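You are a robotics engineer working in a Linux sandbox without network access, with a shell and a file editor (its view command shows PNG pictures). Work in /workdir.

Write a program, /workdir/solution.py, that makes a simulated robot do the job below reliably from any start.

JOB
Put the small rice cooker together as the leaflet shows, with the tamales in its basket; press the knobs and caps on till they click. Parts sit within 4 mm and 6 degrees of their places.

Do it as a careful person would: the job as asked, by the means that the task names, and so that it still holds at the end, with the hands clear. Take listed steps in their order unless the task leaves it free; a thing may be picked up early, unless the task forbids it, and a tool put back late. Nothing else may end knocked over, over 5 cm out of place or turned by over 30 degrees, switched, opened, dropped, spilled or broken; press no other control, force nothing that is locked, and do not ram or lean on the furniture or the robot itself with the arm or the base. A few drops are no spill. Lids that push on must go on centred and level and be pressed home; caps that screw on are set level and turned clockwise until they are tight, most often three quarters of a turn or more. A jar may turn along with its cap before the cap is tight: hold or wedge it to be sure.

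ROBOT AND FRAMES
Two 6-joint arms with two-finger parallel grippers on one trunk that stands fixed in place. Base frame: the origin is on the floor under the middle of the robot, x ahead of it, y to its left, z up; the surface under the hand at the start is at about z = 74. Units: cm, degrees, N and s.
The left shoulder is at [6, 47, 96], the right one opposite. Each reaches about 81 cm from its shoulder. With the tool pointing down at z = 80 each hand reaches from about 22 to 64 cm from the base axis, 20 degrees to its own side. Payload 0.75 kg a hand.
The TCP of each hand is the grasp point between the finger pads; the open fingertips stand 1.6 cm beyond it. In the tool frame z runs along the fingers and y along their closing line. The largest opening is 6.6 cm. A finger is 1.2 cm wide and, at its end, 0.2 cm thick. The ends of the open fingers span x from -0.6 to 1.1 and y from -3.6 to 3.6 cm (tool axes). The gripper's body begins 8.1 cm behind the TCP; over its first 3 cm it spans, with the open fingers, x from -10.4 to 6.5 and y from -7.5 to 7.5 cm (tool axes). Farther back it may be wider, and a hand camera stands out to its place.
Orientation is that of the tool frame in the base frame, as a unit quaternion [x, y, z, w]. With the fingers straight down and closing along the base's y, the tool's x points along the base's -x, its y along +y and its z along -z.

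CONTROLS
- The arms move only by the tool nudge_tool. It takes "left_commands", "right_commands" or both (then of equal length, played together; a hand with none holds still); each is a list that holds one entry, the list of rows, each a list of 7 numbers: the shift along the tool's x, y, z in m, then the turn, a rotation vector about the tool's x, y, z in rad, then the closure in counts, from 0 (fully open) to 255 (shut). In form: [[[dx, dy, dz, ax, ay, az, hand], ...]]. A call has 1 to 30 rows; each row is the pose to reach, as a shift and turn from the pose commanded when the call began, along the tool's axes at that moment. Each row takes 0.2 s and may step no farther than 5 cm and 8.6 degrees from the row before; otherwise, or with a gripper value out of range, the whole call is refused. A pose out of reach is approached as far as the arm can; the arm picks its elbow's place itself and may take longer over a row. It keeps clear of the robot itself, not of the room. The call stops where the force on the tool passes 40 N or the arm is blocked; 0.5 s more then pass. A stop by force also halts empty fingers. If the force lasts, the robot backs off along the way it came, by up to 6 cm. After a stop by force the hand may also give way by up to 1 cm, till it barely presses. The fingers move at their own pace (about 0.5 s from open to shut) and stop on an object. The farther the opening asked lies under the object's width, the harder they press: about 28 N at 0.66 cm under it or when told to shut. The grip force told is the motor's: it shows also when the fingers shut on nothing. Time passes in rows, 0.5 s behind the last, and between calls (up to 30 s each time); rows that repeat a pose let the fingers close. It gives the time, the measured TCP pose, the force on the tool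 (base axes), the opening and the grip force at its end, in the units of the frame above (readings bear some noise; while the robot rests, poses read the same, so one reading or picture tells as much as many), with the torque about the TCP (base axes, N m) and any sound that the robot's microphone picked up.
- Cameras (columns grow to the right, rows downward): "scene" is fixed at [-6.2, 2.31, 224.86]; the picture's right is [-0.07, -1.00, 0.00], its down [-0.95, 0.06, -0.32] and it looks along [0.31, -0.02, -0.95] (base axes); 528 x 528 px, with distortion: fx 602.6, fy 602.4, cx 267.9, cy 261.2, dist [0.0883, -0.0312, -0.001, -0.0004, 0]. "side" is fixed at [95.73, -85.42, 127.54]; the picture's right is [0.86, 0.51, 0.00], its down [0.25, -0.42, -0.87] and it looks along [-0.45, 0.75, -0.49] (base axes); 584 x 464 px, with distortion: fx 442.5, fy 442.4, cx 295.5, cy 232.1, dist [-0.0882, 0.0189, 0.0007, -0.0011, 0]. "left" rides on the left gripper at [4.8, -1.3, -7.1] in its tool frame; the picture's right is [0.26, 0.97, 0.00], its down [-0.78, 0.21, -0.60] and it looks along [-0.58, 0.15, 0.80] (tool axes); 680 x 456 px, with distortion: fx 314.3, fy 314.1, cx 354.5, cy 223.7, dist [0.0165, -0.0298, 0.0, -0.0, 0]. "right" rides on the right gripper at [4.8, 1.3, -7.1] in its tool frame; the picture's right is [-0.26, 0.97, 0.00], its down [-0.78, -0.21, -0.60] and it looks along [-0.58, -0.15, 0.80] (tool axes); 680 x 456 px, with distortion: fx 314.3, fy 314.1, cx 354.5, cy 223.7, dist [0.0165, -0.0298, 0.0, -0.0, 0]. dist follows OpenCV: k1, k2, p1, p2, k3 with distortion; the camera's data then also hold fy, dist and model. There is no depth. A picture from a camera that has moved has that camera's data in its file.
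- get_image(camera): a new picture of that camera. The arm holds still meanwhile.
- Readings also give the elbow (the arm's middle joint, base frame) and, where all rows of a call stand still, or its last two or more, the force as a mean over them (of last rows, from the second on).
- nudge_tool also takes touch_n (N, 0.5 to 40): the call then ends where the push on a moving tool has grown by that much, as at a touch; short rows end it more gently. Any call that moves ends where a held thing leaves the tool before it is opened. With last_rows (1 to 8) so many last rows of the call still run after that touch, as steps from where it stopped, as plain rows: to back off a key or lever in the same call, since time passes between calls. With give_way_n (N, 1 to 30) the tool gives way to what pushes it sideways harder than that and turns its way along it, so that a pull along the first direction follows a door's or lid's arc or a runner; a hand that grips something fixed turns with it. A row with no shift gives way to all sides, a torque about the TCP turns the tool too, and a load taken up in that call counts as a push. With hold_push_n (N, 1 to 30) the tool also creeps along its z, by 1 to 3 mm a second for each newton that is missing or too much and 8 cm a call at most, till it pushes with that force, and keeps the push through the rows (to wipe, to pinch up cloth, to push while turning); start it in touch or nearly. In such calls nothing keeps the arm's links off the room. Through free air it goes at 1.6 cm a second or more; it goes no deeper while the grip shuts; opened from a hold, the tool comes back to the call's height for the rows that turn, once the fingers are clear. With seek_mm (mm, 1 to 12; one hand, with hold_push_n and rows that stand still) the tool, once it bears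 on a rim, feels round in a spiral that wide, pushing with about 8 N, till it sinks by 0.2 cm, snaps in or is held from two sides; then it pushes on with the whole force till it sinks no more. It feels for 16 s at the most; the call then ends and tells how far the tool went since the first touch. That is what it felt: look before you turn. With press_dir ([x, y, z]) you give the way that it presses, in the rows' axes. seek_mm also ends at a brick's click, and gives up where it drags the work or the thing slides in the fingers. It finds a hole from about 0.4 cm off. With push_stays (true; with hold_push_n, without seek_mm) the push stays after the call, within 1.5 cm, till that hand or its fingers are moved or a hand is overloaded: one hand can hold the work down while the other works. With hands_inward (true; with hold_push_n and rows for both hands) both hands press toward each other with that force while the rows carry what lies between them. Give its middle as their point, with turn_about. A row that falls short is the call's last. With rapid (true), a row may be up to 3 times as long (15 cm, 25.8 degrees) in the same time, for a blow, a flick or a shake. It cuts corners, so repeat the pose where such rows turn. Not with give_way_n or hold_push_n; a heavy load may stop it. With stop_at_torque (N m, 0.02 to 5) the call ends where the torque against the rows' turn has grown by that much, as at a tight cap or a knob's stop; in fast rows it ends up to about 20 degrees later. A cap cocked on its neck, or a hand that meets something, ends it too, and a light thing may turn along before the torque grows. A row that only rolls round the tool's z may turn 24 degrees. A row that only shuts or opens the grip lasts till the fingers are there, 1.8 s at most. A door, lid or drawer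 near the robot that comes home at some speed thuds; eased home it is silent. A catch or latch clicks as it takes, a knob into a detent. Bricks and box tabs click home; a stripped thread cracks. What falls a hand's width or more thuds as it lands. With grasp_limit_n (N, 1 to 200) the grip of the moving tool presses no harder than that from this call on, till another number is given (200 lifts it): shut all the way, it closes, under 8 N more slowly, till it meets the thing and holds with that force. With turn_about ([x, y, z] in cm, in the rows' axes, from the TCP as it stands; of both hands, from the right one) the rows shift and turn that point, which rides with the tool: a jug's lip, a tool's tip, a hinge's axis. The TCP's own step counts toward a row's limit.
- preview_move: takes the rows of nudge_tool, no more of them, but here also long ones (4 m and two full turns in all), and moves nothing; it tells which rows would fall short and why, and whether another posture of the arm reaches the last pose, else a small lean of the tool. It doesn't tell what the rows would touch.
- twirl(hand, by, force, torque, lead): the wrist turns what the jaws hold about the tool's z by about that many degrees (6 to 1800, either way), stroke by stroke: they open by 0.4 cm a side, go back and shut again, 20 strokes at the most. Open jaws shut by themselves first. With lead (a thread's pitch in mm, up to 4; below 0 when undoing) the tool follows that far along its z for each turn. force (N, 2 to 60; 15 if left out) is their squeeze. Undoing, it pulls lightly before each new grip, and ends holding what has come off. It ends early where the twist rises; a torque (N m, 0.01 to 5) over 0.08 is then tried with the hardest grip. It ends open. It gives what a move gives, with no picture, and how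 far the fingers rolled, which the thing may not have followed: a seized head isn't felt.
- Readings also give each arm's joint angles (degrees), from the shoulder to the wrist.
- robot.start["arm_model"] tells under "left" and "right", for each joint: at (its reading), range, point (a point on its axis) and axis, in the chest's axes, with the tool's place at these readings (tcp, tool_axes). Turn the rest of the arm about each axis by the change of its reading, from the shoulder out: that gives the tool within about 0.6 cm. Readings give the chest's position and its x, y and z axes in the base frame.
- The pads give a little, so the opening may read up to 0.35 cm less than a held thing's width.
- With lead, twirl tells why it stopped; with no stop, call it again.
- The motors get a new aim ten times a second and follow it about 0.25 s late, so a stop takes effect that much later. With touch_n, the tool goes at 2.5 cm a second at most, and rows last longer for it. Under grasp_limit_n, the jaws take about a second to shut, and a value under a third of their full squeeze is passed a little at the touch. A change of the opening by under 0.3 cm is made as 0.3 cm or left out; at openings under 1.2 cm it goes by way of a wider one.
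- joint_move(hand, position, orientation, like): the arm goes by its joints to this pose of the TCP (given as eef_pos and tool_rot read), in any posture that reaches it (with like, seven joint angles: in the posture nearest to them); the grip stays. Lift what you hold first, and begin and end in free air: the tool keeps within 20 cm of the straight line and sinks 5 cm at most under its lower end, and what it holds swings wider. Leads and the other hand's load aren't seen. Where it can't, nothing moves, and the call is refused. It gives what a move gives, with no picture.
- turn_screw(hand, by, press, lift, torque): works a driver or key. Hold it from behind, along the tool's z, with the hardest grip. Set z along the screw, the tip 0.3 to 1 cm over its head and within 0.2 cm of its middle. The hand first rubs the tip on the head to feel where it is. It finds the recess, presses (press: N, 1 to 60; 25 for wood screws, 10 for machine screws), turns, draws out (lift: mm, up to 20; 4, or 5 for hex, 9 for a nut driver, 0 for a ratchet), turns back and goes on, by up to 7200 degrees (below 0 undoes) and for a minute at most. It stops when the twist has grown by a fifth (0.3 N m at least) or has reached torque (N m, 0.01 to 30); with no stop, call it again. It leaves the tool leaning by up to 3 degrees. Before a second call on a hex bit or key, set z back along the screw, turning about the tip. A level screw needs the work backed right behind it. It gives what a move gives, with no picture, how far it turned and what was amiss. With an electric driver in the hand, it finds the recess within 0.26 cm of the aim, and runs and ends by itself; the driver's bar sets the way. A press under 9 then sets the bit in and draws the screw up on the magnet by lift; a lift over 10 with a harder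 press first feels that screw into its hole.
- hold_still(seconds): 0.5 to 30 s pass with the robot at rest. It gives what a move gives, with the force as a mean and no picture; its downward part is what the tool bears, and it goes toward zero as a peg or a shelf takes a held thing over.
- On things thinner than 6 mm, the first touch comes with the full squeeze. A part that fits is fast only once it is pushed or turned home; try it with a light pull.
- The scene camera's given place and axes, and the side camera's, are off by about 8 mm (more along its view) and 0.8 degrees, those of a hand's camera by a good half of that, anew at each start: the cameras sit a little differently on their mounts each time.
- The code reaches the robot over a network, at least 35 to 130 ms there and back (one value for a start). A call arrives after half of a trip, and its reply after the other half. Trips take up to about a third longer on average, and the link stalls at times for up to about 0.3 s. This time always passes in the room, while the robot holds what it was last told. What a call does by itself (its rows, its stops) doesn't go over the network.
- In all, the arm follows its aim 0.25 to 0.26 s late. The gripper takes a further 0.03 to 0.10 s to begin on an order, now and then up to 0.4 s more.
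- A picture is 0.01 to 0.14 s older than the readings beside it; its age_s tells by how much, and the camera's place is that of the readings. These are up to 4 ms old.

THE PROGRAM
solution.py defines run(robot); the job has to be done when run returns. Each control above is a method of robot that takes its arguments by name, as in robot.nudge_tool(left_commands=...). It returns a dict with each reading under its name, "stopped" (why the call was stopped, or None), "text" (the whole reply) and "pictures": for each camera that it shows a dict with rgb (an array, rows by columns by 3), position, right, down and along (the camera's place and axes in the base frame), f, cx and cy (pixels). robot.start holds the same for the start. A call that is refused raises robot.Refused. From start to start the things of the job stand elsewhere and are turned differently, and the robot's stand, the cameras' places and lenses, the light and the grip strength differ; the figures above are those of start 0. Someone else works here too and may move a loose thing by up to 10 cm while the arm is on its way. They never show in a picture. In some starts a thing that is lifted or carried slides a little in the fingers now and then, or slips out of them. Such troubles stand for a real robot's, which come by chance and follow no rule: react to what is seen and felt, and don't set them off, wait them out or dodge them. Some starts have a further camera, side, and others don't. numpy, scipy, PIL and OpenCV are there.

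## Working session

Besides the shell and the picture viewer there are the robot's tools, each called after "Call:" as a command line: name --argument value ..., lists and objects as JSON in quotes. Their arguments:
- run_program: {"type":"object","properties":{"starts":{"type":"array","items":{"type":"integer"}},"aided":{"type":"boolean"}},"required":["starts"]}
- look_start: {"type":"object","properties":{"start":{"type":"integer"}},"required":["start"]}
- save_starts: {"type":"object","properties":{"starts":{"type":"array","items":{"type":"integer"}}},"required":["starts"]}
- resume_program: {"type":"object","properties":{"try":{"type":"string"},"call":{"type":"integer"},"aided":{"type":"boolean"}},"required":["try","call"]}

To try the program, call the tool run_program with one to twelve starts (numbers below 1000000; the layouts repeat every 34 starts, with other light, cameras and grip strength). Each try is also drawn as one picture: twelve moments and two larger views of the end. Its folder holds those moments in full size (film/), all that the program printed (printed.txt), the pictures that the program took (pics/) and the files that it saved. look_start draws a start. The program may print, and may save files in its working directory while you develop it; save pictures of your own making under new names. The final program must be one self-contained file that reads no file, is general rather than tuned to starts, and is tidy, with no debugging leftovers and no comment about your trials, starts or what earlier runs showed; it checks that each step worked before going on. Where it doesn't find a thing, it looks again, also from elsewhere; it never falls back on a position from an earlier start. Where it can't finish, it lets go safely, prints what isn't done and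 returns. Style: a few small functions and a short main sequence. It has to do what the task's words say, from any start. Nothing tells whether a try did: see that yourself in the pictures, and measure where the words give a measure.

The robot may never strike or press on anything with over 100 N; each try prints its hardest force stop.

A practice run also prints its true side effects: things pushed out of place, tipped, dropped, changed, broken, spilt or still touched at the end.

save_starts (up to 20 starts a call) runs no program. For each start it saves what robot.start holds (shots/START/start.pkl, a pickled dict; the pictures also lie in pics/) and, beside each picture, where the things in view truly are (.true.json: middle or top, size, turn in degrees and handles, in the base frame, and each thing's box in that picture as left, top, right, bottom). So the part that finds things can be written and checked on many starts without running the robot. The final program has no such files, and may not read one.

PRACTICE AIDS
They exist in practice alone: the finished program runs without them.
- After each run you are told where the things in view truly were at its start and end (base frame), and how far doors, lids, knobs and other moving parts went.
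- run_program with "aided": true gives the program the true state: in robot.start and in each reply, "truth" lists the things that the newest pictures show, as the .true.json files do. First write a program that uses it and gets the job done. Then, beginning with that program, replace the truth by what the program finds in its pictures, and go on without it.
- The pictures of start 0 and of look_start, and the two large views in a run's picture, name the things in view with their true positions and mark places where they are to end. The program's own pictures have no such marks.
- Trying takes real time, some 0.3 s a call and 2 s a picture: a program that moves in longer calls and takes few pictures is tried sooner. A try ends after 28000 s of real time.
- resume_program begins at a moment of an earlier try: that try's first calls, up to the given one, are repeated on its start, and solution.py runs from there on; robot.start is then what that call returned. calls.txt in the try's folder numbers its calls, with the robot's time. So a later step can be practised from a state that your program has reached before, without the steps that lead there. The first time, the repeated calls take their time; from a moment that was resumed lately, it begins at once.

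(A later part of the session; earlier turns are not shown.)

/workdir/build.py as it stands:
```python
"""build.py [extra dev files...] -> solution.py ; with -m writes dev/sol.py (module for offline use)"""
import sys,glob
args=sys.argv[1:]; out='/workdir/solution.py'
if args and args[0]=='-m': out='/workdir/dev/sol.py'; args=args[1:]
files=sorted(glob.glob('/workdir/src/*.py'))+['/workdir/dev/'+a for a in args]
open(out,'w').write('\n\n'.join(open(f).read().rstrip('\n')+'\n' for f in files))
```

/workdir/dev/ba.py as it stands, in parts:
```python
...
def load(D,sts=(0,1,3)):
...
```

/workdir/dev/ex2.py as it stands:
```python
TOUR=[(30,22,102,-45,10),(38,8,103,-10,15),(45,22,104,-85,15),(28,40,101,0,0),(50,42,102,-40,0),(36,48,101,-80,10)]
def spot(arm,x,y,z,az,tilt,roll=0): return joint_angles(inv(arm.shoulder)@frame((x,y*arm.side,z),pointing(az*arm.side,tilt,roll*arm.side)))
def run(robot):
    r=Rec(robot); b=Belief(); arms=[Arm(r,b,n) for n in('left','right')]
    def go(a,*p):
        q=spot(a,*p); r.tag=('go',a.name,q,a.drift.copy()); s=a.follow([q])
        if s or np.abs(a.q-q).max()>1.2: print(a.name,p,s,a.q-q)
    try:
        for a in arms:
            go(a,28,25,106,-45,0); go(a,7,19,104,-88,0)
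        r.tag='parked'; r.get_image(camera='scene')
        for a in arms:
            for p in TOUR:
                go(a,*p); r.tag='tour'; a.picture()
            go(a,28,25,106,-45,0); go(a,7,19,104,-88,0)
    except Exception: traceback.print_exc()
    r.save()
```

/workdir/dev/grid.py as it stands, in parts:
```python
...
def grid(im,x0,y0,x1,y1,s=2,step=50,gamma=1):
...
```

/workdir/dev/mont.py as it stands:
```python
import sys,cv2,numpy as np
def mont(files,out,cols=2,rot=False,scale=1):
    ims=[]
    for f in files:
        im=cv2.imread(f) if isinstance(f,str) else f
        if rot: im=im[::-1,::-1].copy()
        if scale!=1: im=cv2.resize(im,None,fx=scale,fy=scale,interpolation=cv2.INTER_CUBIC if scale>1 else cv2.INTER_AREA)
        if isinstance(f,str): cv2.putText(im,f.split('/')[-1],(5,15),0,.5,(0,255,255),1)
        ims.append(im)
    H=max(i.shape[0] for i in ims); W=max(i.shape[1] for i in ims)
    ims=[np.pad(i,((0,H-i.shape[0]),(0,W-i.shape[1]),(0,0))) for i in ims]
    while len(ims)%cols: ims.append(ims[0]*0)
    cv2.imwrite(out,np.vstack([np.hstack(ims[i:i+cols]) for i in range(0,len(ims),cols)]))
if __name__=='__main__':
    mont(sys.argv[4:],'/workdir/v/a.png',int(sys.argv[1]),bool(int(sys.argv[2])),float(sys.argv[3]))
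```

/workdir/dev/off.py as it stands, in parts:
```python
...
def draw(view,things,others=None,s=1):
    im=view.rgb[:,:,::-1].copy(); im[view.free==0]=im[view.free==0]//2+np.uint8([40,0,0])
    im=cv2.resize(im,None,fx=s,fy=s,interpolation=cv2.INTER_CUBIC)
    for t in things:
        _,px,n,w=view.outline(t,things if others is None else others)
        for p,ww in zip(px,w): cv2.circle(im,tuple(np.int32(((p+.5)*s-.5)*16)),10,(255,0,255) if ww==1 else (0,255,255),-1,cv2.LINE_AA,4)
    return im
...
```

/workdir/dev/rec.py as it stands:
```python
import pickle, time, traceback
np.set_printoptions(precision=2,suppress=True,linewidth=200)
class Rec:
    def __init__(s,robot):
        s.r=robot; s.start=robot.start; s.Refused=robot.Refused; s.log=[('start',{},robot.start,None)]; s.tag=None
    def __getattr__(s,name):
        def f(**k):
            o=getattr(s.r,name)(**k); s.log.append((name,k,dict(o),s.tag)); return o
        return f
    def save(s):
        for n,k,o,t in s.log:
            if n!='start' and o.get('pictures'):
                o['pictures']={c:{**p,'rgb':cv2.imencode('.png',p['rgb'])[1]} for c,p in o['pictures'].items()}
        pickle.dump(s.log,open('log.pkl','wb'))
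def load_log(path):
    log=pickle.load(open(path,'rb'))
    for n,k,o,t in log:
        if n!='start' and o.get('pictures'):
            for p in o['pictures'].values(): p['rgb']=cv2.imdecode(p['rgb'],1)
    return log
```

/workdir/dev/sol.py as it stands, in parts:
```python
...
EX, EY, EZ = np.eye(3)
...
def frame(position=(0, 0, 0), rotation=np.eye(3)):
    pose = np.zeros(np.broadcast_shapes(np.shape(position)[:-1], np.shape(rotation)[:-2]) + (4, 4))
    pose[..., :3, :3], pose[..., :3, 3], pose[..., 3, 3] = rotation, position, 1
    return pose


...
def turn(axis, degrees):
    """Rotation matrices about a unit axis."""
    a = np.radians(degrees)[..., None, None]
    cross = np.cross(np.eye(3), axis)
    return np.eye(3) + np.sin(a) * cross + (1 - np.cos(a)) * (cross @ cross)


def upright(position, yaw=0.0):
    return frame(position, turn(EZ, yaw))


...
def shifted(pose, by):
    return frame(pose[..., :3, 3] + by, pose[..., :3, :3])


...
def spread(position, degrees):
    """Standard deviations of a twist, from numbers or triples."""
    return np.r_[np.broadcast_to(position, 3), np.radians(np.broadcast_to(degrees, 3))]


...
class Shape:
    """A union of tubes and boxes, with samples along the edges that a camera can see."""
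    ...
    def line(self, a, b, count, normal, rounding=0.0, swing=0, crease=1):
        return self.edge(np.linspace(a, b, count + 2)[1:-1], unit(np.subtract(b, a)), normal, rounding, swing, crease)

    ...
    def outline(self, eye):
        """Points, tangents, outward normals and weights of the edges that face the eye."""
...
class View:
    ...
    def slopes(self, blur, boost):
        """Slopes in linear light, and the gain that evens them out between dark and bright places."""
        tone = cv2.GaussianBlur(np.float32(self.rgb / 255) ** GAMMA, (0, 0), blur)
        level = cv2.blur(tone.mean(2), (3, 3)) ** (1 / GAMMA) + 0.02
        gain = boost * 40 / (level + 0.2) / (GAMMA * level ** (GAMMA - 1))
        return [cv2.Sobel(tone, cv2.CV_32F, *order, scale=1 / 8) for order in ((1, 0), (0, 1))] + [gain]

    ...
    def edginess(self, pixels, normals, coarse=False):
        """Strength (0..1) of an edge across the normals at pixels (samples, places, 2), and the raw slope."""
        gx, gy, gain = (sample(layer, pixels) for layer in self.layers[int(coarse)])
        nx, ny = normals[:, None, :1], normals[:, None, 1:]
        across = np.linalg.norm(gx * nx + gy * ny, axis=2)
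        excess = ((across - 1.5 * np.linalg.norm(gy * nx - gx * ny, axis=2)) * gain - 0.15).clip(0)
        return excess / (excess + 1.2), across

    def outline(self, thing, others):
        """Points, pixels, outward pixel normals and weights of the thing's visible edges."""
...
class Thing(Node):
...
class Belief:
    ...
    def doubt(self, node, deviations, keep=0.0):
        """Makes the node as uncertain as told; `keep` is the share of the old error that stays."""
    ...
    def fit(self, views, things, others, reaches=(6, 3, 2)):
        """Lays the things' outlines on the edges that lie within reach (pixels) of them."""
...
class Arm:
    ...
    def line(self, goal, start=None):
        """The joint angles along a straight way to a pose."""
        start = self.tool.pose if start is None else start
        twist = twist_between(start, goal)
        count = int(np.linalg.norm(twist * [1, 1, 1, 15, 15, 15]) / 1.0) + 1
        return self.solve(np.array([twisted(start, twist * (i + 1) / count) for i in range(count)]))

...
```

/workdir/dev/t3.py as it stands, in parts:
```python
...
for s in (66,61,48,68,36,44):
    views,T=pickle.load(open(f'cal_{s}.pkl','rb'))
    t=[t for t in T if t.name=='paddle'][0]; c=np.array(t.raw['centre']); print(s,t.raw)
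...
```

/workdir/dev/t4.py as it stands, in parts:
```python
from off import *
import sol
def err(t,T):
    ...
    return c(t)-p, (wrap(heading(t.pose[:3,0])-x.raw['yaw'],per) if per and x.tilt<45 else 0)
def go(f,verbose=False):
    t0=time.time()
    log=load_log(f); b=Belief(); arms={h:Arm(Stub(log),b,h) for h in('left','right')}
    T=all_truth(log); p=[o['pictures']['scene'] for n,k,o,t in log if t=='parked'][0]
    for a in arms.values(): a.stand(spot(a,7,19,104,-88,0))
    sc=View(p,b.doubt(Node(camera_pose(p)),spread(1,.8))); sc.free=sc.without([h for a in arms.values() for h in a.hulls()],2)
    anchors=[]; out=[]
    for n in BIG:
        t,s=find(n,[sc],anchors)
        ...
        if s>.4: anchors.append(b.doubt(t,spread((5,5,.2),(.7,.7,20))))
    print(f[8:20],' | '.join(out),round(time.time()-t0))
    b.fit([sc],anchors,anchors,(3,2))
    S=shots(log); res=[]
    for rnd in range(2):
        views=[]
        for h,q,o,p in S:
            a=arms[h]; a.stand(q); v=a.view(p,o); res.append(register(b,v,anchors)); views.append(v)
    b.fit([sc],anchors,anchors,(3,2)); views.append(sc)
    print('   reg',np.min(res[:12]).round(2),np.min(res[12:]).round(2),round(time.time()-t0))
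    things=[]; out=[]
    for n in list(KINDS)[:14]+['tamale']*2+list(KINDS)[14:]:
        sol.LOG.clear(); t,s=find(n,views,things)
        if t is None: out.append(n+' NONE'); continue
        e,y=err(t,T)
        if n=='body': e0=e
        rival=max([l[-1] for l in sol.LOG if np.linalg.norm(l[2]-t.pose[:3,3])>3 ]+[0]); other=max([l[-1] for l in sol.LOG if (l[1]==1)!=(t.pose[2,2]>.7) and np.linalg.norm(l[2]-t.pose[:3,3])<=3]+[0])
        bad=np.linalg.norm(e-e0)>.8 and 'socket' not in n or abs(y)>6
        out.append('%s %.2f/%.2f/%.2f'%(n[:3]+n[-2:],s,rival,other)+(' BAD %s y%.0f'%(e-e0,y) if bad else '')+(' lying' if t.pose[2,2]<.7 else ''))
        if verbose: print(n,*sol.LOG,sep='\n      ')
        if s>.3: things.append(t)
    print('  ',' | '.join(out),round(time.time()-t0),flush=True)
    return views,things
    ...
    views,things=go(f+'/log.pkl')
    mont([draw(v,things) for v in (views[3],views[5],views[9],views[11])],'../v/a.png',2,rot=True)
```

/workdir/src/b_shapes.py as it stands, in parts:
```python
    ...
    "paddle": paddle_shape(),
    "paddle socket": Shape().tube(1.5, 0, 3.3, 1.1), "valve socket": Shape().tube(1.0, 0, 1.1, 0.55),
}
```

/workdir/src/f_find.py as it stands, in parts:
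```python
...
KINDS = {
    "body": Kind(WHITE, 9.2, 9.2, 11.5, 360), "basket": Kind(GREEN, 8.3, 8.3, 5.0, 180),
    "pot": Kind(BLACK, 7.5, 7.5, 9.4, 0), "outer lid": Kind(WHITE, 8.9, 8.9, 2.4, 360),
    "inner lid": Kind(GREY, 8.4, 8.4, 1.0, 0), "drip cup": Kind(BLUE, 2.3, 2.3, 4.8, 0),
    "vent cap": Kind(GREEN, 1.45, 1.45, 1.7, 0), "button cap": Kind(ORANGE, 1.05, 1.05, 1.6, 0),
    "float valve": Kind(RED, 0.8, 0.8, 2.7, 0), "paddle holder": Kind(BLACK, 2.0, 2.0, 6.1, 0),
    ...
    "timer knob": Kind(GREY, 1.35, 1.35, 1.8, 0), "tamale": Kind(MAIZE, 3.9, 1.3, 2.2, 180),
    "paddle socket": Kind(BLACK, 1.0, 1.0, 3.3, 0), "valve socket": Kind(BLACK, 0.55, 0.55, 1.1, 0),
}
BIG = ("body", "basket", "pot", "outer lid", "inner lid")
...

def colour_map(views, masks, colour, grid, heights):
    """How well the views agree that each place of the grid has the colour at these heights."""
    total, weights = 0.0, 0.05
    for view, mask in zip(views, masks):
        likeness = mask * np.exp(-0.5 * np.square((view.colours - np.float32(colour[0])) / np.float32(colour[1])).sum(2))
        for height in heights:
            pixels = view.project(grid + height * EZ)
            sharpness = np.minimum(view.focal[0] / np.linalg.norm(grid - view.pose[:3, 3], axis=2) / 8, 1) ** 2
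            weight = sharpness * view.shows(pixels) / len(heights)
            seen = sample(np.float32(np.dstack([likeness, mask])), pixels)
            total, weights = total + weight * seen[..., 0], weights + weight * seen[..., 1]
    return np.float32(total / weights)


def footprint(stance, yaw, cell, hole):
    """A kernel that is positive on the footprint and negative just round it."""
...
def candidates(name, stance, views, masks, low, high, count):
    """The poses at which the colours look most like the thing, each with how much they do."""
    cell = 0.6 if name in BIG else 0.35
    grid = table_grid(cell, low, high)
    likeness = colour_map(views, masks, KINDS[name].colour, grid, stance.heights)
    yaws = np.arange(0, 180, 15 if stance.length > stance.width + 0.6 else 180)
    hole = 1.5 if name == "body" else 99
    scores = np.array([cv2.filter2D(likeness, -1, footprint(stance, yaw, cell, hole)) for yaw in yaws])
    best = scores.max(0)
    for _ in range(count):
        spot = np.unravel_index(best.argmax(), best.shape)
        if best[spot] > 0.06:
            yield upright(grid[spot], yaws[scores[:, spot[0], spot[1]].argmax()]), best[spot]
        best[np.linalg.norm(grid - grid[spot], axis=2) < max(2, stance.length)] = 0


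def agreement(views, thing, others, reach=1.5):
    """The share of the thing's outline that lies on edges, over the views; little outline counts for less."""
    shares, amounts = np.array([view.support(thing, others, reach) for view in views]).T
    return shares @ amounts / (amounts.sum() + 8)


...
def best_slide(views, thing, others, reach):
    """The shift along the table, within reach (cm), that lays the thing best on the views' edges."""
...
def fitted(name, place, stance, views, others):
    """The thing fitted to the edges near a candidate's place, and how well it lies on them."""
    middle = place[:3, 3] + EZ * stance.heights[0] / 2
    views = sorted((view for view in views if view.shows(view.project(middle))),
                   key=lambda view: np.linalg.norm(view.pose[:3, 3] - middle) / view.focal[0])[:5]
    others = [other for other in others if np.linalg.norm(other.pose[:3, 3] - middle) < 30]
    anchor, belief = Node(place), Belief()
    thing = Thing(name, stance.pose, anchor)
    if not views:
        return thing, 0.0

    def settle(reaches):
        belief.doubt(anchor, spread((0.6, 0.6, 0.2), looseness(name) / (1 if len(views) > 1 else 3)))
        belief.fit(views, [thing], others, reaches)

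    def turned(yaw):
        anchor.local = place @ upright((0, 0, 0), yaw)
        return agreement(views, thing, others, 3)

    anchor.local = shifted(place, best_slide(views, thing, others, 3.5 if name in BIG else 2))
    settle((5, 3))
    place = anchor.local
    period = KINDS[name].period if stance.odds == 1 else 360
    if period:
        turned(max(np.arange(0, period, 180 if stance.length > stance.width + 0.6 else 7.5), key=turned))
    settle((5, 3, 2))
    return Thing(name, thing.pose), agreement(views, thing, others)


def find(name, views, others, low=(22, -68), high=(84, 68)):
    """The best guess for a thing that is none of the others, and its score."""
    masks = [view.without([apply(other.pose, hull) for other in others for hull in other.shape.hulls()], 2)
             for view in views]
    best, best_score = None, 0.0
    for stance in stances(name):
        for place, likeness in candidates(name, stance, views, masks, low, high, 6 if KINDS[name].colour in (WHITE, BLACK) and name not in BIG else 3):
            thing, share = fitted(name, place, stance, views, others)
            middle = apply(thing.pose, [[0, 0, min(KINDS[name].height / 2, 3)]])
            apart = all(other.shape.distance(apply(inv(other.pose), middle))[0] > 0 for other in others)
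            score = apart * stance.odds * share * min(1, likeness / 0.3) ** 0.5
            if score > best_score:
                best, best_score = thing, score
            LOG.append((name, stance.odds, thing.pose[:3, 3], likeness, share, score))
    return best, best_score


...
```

View /workdir/v/a.png

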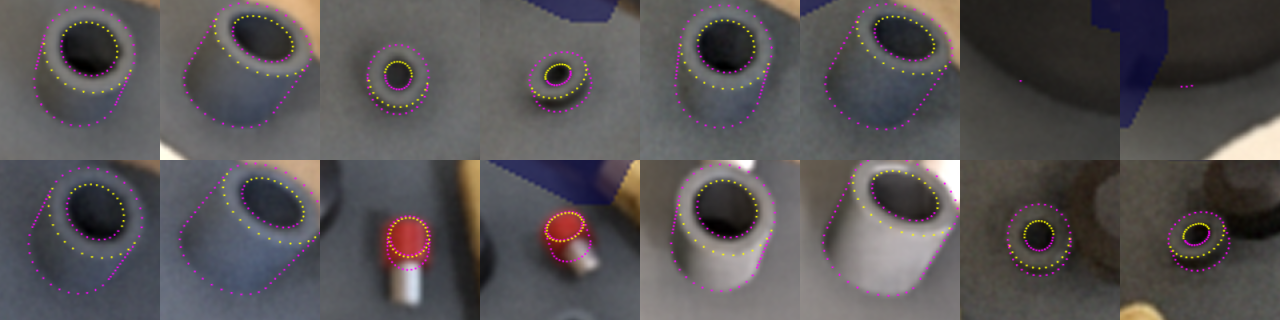

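```bash
cd /workdir/src; sed -i 's/tube(1.5, 0, 3.3, 1.1)/tube(1.5, 0, 3.45, 0.92)/; s/tube(1.0, 0, 1.1, 0.55)/tube(1.02, 0, 1.0, 0.45)/' b_shapes.py; sed -i 's/Kind(BLACK, 1.0, 1.0, 3.3, 0)/Kind(BLACK, 0.9, 0.9, 3.45, 0)/; s/Kind(BLACK, 0.55, 0.55, 1.1, 0)/Kind(BLACK, 0.5, 0.5, 1.0, 0)/' f_find.py; cd ..; python build.py -m rec.py ex2.py; cd dev; export OMP_NUM_THREADS=1; python t4.py ../runs/008_start{36,40,44,48} > o1 2>&1 & python t4.py ../runs/008_start{59,61,66,68} > o2 2>&1; wait; cat o1 o2
```

```text
008_start36/ body 0.62 e1.1 y-0 | baske 0.56 e1.2 y8 | pot 0.65 e1.1 y0 | outer 0.28 e45.2 y-75 | inner 0.24 e68.4 y0 1
   reg 0.0 0.0 4
   boddy 0.69/0.15/0.00 | baset 0.69/0.14/0.00 | potot 0.68/0.08/0.00 | outid 0.59/0.18/0.00 | innid 0.53/0.20/0.00 | driup 0.60/0.13/0.17 | venap 0.35/0.00/0.24 | butap 0.70/0.00/0.42 | flove 0.47/0.00/0.24 | pader 0.67/0.21/0.00 | lidob 0.57/0.22/0.47 | padle 0.26/0.24/0.00 BAD [24.08 66.06 -7.48] y-29 lying | timob 0.53/0.21/0.29 | tamle 0.68/0.66/0.00 | tamle 0.66/0.42/0.00 | tamle 0.42/0.24/0.00 BAD [ 2.31  0.76 -0.16] y2 | padet 0.26/0.19/0.00 | valet 0.21/0.14/0.00 18
008_start40/ body 0.70 e2.6 y1 | baske 0.60 e2.3 y5 | pot 0.63 e2.8 y0 | outer 0.67 e2.8 y0 | inner 0.54 e1.8 y0 1
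   reg 0.62 0.61 5
   boddy 0.70/0.16/0.00 | baset 0.63/0.16/0.00 | potot 0.67/0.09/0.00 | outid 0.65/0.15/0.00 | innid 0.53/0.16/0.00 | driup 0.66/0.11/0.24 | venap 0.70/0.00/0.47 | butap 0.56/0.00/0.32 | flove 0.56/0.00/0.18 | pader 0.67/0.33/0.00 | lidob 0.61/0.23/0.50 | padle 0.55/0.24/0.00 | timob 0.60/0.25/0.31 | tamle 0.66/0.62/0.00 | tamle 0.62/0.43/0.00 | tamle 0.43/0.23/0.00 | padet 0.57/0.13/0.00 | valet 0.14/0.13/0.00 19
008_start44/ body 0.66 e2.2 y-0 | baske 0.71 e2.2 y7 | pot 0.58 e2.8 y0 | outer 0.73 e3.0 y-0 | inner 0.49 e2.0 y0 1
   reg 0.55 0.53 5
   boddy 0.64/0.12/0.00 | baset 0.70/0.16/0.00 | potot 0.65/0.13/0.00 | outid 0.67/0.15/0.00 | innid 0.51/0.16/0.00 | driup 0.58/0.11/0.11 | venap 0.69/0.00/0.32 | butap 0.60/0.00/0.35 | flove 0.52/0.00/0.26 | pader 0.69/0.22/0.00 | lidob 0.59/0.24/0.33 | padle 0.42/0.25/0.00 | timob 0.50/0.34/0.28 | tamle 0.73/0.63/0.00 | tamle 0.63/0.63/0.00 | tamle 0.63/0.24/0.00 | padet 0.62/0.23/0.00 | valet 0.25/0.18/0.00 18
008_start48/ body 0.69 e1.4 y-0 | baske 0.64 e1.3 y10 | pot 0.69 e1.3 y0 | outer 0.65 e1.4 y-1 | inner 0.49 e1.4 y0 1
   reg 0.56 0.55 5
   boddy 0.70/0.14/0.00 | baset 0.67/0.11/0.00 | potot 0.68/0.11/0.00 | outid 0.65/0.18/0.00 | innid 0.49/0.18/0.00 | driup 0.62/0.17/0.00 | venap 0.70/0.00/0.55 | butap 0.58/0.00/0.33 | flove 0.46/0.00/0.25 | pader 0.69/0.16/0.17 | lidob 0.63/0.27/0.37 | padle 0.26/0.25/0.00 BAD [1.52 0.67 0.31] y0 lying | timob 0.63/0.30/0.00 | tamle 0.67/0.64/0.00 | tamle 0.64/0.41/0.00 | tamle 0.41/0.00/0.00 | padet 0.66/0.15/0.00 | valet 0.22/0.19/0.00 18
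008_start59/ body 0.69 e0.6 y1 | baske 0.70 e1.0 y-3 | pot 0.65 e0.7 y0 | outer 0.70 e0.5 y1 | inner 0.55 e1.1 y0 1
   reg 0.55 0.54 5
   boddy 0.70/0.13/0.00 | baset 0.72/0.13/0.00 | potot 0.66/0.08/0.00 | outid 0.69/0.16/0.00 | innid 0.51/0.16/0.00 | driup 0.61/0.24/0.00 | venap 0.48/0.00/0.30 | butap 0.52/0.00/0.35 | flove 0.26/0.00/0.20 lying | pader 0.64/0.17/0.00 | lidob 0.49/0.29/0.39 | padle 0.47/0.25/0.00 | timob 0.55/0.27/0.15 | tamle 0.60/0.58/0.00 | tamle 0.58/0.55/0.00 | tamle 0.55/0.25/0.00 | padet 0.55/0.16/0.00 | valet 0.21/0.19/0.00 19
008_start61/ body 0.61 e0.9 y1 | baske 0.66 e1.1 y3 | pot 0.63 e1.0 y0 | outer 0.81 e1.1 y1 | inner 0.53 e1.3 y0 1
   reg 0.57 0.56 5
   boddy 0.72/0.17/0.00 | baset 0.75/0.14/0.00 | potot 0.67/0.14/0.00 | outid 0.74/0.19/0.00 | innid 0.58/0.17/0.00 | driup 0.59/0.14/0.14 | venap 0.73/0.00/0.56 | butap 0.65/0.00/0.39 | flove 0.49/0.00/0.16 | pader 0.66/0.15/0.12 | lidob 0.64/0.14/0.33 | padle 0.27/0.26/0.00 BAD [15.85 69.28  0.16] y0 lying | timob 0.57/0.40/0.36 | tamle 0.69/0.55/0.00 | tamle 0.55/0.47/0.00 | tamle 0.47/0.00/0.00 | padet 0.65/0.19/0.00 | valet 0.24/0.19/0.00 19
008_start66/ body 0.71 e0.8 y1 | baske 0.64 e0.3 y3 | pot 0.63 e0.9 y0 | outer 0.72 e1.2 y1 | inner 0.48 e0.3 y0 1
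   reg 0.54 0.53 6
   boddy 0.68/0.13/0.00 | baset 0.65/0.14/0.00 | potot 0.59/0.08/0.00 | outid 0.69/0.15/0.00 | innid 0.56/0.15/0.00 | driup 0.61/0.17/0.25 | venap 0.69/0.00/0.52 | butap 0.58/0.00/0.34 | flove 0.60/0.00/0.21 | pader 0.68/0.17/0.00 | lidob 0.58/0.22/0.36 | padle 0.44/0.23/0.00 lying | timob 0.63/0.24/0.34 | tamle 0.57/0.55/0.00 | tamle 0.55/0.00/0.00 | tamle 0.36/0.14/0.00 | padet 0.60/0.22/0.00 | valet 0.22/0.18/0.00 19
008_start68/ body 0.66 e1.0 y0 | baske 0.69 e0.9 y3 | pot 0.57 e1.0 y0 | outer 0.67 e1.0 y0 | inner 0.55 e1.1 y0 1
   reg 0.56 0.57 4
   boddy 0.68/0.13/0.00 | baset 0.71/0.13/0.00 | potot 0.68/0.08/0.00 | outid 0.66/0.19/0.00 | innid 0.52/0.14/0.00 | driup 0.60/0.19/0.15 | venap 0.65/0.00/0.46 | butap 0.69/0.11/0.42 | flove 0.50/0.00/0.28 | pader 0.66/0.16/0.00 | lidob 0.48/0.23/0.30 | padle 0.46/0.23/0.00 | timob 0.57/0.20/0.00 | tamle 0.71/0.68/0.00 | tamle 0.68/0.58/0.00 | tamle 0.58/0.24/0.00 | padet 0.23/0.19/0.00 | valet 0.17/0.16/0.00 18
```

```bash
cd /workdir/src; python - <<'E'
s=open('f_find.py').read()
old=s[s.index('    yaws = np.arange(0, 180, 15'):s.index('def agreement')]
new='''    yaws = np.arange(0, 180, 10 if oblong(stance) else 180)
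    hole = 1.5 if name == "body" else 99
    scores = np.array([cv2.filter2D(likeness, -1, footprint(stance, yaw, cell, hole)) for yaw in yaws])
    best = scores.max(0)
    for _ in range(count):
        spot = np.unravel_index(best.argmax(), best.shape)
        if best[spot] > max(0.04, 0.25 * scores.max()):
            for reverse in (0, 180) if oblong(stance) and stance.odds < 1 else (0,):
                yield upright(grid[spot], yaws[scores[:, spot[0], spot[1]].argmax()] + reverse), best[spot]
        best[np.linalg.norm(grid - grid[spot], axis=2) < max(3, stance.length)] = 0


'''
s=s.replace(old,new)
s=s.replace('''def colour_map(''','''def oblong(stance):
    return stance.length > stance.width + 0.8


def colour_map(''')
old=s[s.index('    place = anchor.local'):s.index('    settle((5, 3, 2))')]
new='''    place, period = anchor.local, KINDS[name].period if stance.odds == 1 else 360
    if period and not oblong(stance):
        turned(max(np.arange(0, period, 7.5 if name in BIG else 15), key=turned))
        anchor.local = shifted(anchor.local, best_slide(views, thing, others, 1))
'''
s=s.replace(old,new)
s=s.replace("min(1, likeness / 0.3) ** 0.5","min(1, likeness / 0.2) ** 0.4")
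open('f_find.py','w').write(s)
s=open('../dev/t4.py').read()
s=s.replace('''    b.fit([sc],anchors,anchors,(3,2)); views''','''        if rnd==0:
            for n in BIG:
                if n not in [t.name for t in anchors]:
                    t,s=find(n,[v for v,r in zip(views,res) if r>.42],anchors)
                    if s>.4: anchors.append(b.doubt(t,spread((.5,.5,.2),(.7,.7,20))))
    b.fit([sc],anchors,anchors,(3,2)); views''').replace("def go(f,verbose=False)","def go(f,verbose=os.environ.get('V','').split(','))").replace("if verbose:","if n in verbose:").replace("import sol","import sol,os")
open('../dev/t4.py','w').write(s)
E
cd ..; python build.py -m rec.py ex2.py; cd dev; export OMP_NUM_THREADS=1; V="paddle" python t4.py ../runs/008_start{36,48} > o1 2>&1 & V="float valve,paddle socket" python t4.py ../runs/008_start{59,68} > o2 2>&1; wait; cat o1 o2 | sed 's/np.float..//g; s/array//g' | sed -E 's/([0-9]\.[0-9]{2})[0-9]+/\1/g'
```

```text
008_start36/ body 0.62 e1.1 y-0 | baske 0.56 e1.1 y8 | pot 0.65 e1.1 y0 | outer 0.33 e45.4 y-76 | inner 0.29 e68.4 y0 1
   reg 0.0 0.48 6
paddle
      ('paddle', 1.0, ([31.68, -3.41, 73.88]), (0.38), (0.24), (0.24))
      ('paddle', 1.0, ([34.05, -2.94, 73.83]), (0.32), (0.26), (0.0))
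      ('paddle', 1.0, ([81.36, 49.43, 74.17]), (0.32), (0.16), (0.16))
      ('paddle', 1.0, ([76.48, 40.78, 74.43]), (0.29), (0.18), (0.18))
      ('paddle', 1.0, ([75.53, 48.49, 73.99]), (0.29), (0.20), (0.20))
      ('paddle', 1.0, ([68.61, 38.12, 74.23]), (0.28), (0.20), (0.20))
      ('paddle', 0.9, ([66.48, 20.26, 74.78]), (0.40), (0.22), (0.19))
      ('paddle', 0.9, ([66.97, 41.62, 74.6 ]), (0.40), (0.22), (0.20))
      ('paddle', 0.9, ([67.8 ,  6.74, 74.82]), (0.40), (0.27), (0.24))
      ('paddle', 0.9, ([67.24, 23.44, 75.29]), (0.40), (0.24), (0.21))
      ('paddle', 0.9, ([66.74, 31.3 , 75.13]), (0.37), (0.26), (0.24))
      ('paddle', 0.9, ([67.01, 47.99, 74.44]), (0.37), (0.36), (0.33))
      ('paddle', 0.9, ([66.45, 47.28, 74.55]), (0.32), (0.17), (0.16))
      ('paddle', 0.9, ([82.52, 45.37, 75.11]), (0.32), (0.13), (0.12))
      ('paddle', 0.9, ([ 28.07, -29.41,  75.27]), (0.31), (0.08), (0.07))
      ('paddle', 0.9, ([ 21.97, -10.77,  74.85]), (0.31), (0.15), (0.13))
      ('paddle', 0.9, ([72.76, 51.31, 75.3 ]), (0.29), (0.14), (0.12))
      ('paddle', 0.9, ([92.81, 51.35, 75.41]), (0.29), (0.14), (0.12))
   boddy 0.66/0.15/0.00 | baset 0.71/0.16/0.00 | potot 0.68/0.08/0.00 | outid 0.59/0.20/0.00 | innid 0.54/0.21/0.00 | driup 0.59/0.17/0.00 | venap 0.35/0.15/0.00 | butap 0.70/0.00/0.40 | flove 0.46/0.00/0.24 | pader 0.66/0.20/0.00 | lidob 0.57/0.20/0.40 | padle 0.33/0.25/0.00 BAD [21.81 91.17 -7.3 ] y-30 lying | timob 0.55/0.22/0.29 | tamle 0.66/0.66/0.00 | tamle 0.66/0.48/0.00 | tamle 0.48/0.21/0.00 | padet 0.56/0.26/0.00 | valet 0.18/0.16/0.00 20
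008_start48/ body 0.68 e1.5 y-0 | baske 0.63 e1.2 y10 | pot 0.69 e1.3 y0 | outer 0.69 e1.4 y-1 | inner 0.49 e1.4 y0 1
   reg 0.55 0.55 5
paddle
      ('paddle', 1.0, ([52.38, -4.96, 74.15]), (0.29), (0.07), (0.07))
      ('paddle', 1.0, ([73.42, 18.7 , 74.28]), (0.27), (0.16), (0.16))
      ('paddle', 1.0, ([75.58, 11.99, 74.15]), (0.27), (0.16), (0.16))
      ('paddle', 1.0, ([73.12, 24.08, 74.15]), (0.26), (0.20), (0.20))
      ('paddle', 1.0, ([77.2 , 18.96, 74.33]), (0.26), (0.16), (0.16))
      ('paddle', 1.0, ([73.67, 14.65, 74.32]), (0.26), (0.19), (0.19))
      ('paddle', 0.9, ([74.41,  4.45, 74.65]), (0.42), (0.28), (0.25))
      ('paddle', 0.9, ([75.05, 21.62, 74.66]), (0.42), (0.24), (0.21))
      ('paddle', 0.9, ([ 48.55, -65.73,  75.95]), (0.40), (0.20), (0.18))
      ('paddle', 0.9, ([ 50.72, -48.9 ,  75.98]), (0.40), (0.44), (0.39))
      ('paddle', 0.9, ([74.07, 11.87, 74.41]), (0.38), (0.21), (0.19))
      ('paddle', 0.9, ([72.38, 29.36, 74.99]), (0.38), (0.25), (0.22))
      ('paddle', 0.9, ([72.84, 21.86, 73.8 ]), (0.37), (0.21), (0.19))
      ('paddle', 0.9, ([72.24, 39.91, 74.67]), (0.37), (0.22), (0.20))
      ('paddle', 0.9, ([71.83, 29.75, 75.31]), (0.34), (0.23), (0.21))
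      ('paddle', 0.9, ([71.53, 46.29, 74.69]), (0.34), (0.30), (0.27))
      ('paddle', 0.9, ([68.59, 44.37, 74.92]), (0.30), (0.17), (0.15))
      ('paddle', 0.9, ([85.01, 49.71, 74.7 ]), (0.30), (0.15), (0.13))
   boddy 0.70/0.15/0.00 | baset 0.66/0.15/0.00 | potot 0.67/0.13/0.00 | outid 0.65/0.19/0.00 | innid 0.49/0.18/0.00 | driup 0.61/0.20/0.18 | venap 0.70/0.00/0.55 | butap 0.58/0.00/0.33 | flove 0.46/0.00/0.24 | pader 0.69/0.17/0.18 | lidob 0.63/0.25/0.37 | padle 0.40/0.27/0.00 lying | timob 0.63/0.30/0.00 | tamle 0.67/0.64/0.00 | tamle 0.64/0.51/0.00 | tamle 0.51/0.00/0.00 | padet 0.65/0.11/0.00 | valet 0.19/0.13/0.00 19
008_start59/ body 0.69 e0.6 y1 | baske 0.70 e1.0 y-3 | pot 0.65 e0.7 y0 | outer 0.70 e0.5 y1 | inner 0.55 e1.1 y0 1
   reg 0.55 0.55 6
float valve
      ('float valve', 1.0, ([55.29, 39.19, 73.9 ]), (0.29), (0.19), (0.19))
      ('float valve', 0.9, ([54.56, 39.09, 74.94]), (0.34), (0.28), (0.25))
paddle socket
      ('paddle socket', 1.0, ([55.73, 32.13, 74.02]), (0.53), (0.09), (0.09))
      ('paddle socket', 1.0, ([63.03, 27.18, 74.23]), (0.48), (0.14), (0.14))
      ('paddle socket', 1.0, ([58.49, 33.17, 74.26]), (0.45), (0.10), (0.10))
      ('paddle socket', 1.0, ([52.37, 36.06, 74.4 ]), (0.41), (0.19), (0.0))
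      ('paddle socket', 1.0, ([ 61.53, -46.69,  74.33]), (0.41), (0.54), (0.54))
      ('paddle socket', 1.0, ([55.82, 34.45, 73.84]), (0.38), (0.22), (0.0))
   boddy 0.70/0.13/0.00 | baset 0.72/0.20/0.00 | potot 0.66/0.10/0.00 | outid 0.69/0.18/0.00 | innid 0.51/0.17/0.00 | driup 0.61/0.23/0.24 | venap 0.48/0.00/0.30 | butap 0.52/0.00/0.35 | flove 0.26/0.00/0.20 lying | pader 0.64/0.17/0.00 | lidob 0.49/0.29/0.39 | padle 0.48/0.25/0.00 | timob 0.55/0.28/0.14 | tamle 0.60/0.58/0.00 | tamle 0.58/0.55/0.00 | tamle 0.55/0.28/0.00 | padet 0.55/0.14/0.00 | valet 0.21/0.19/0.00 19
008_start68/ body 0.66 e1.0 y0 | baske 0.68 e0.8 y2 | pot 0.57 e1.0 y0 | outer 0.68 e1.0 y0 | inner 0.55 e1.1 y0 1
   reg 0.56 0.56 5
float valve
      ('float valve', 1.0, ([63.99, 36.94, 73.85]), (0.50), (0.49), (0.49))
      ('float valve', 0.9, ([62.39, 36.51, 75.39]), (0.40), (0.31), (0.27))
paddle socket
      ('paddle socket', 1.0, ([60.49, 17.58, 74.19]), (0.57), (0.14), (0.0))
      ('paddle socket', 1.0, ([60.85, 28.93, 74.29]), (0.54), (0.14), (0.14))
      ('paddle socket', 1.0, ([57.91, 32.22, 74.11]), (0.52), (0.18), (0.18))
      ('paddle socket', 1.0, ([58.6 , 14.92, 74.17]), (0.48), (0.23), (0.23))
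      ('paddle socket', 1.0, ([23.86, 44.11, 74.18]), (0.44), (0.10), (0.10))
      ('paddle socket', 1.0, ([21.25, 11.2 , 74.1 ]), (0.42), (0.11), (0.11))
   boddy 0.67/0.15/0.00 | baset 0.68/0.20/0.00 | potot 0.72/0.10/0.00 | outid 0.66/0.19/0.00 | innid 0.52/0.14/0.00 | driup 0.59/0.18/0.21 | venap 0.65/0.00/0.47 | butap 0.69/0.00/0.44 | flove 0.50/0.00/0.28 | pader 0.66/0.16/0.12 | lidob 0.48/0.23/0.33 | padle 0.46/0.25/0.00 | timob 0.57/0.20/0.00 | tamle 0.71/0.66/0.00 | tamle 0.66/0.57/0.00 | tamle 0.57/0.29/0.00 | padet 0.23/0.19/0.00 | valet 0.16/0.15/0.00 19
```

```bash
cd /workdir/dev; cat > t5.py <<'E'
from off import *
from scipy.optimize import minimize
out=[]
for s in (66,40,59,36):
    views,T=pickle.load(open(f'cal_{s}.pkl','rb'))
    for v in views: v.layers=[v.slopes(.7,1),v.slopes(2.5,2.5)]
    def mk(x):
        w,h=x[3],x[4]; sh=Shape()
        for a,b,n in (((-w,0,0),(w,0,0),-EZ),((-w,0,h),(w,0,h),EZ),((-w,0,0),(-w,0,h),-EX),((w,0,0),(w,0,h),EX)): sh.line(a,b,30,n,.01,90,0)
        return Thing('l',upright((x[0],x[1],74),x[2]-90)@frame(rotation=turn(EX,-x[5])),None,sh)
    def f(x,coarse):
        tot=0;W=0;t=mk(x)
        for v in views:
            _,px,nn,w=v.outline(t,[])
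            if len(px): tot+=w@v.edginess(px[:,None],nn,coarse)[0][:,0]; W+=w.sum()
        return -tot/(W+1)
    x0=min((np.array([x,y,0,21,33,30.]) for x in np.arange(64,82,1.) for y in np.arange(16,34,1.)),key=lambda x:f(x,True))
    for c in (True,False):
        r=minimize(f,x0,args=(c,),method='Nelder-Mead',options=dict(initial_simplex=np.vstack([x0,x0+np.eye(6)*(1 if c else .2)]),maxfev=400)); x0=r.x
    print(s,x0,r.fun)
    out+=[draw(views[i],[mk(x0)]) for i in (1,4,8)]
mont(out,'../v/a.png',3,rot=True,scale=.55)
E
python t5.py
```

```text
66 [70.29 18.15  7.67 21.15 27.33 28.64] -0.6362379521740593
40 [71.66 26.64 -3.6  21.2  35.56 28.65] -0.6557216183582025
59 [67.59 19.28  4.01 21.11 34.48 28.44] -0.5706024468321211
36 [67.07 27.03  1.54 21.15 34.07 29.03] -0.7369576315162077
```

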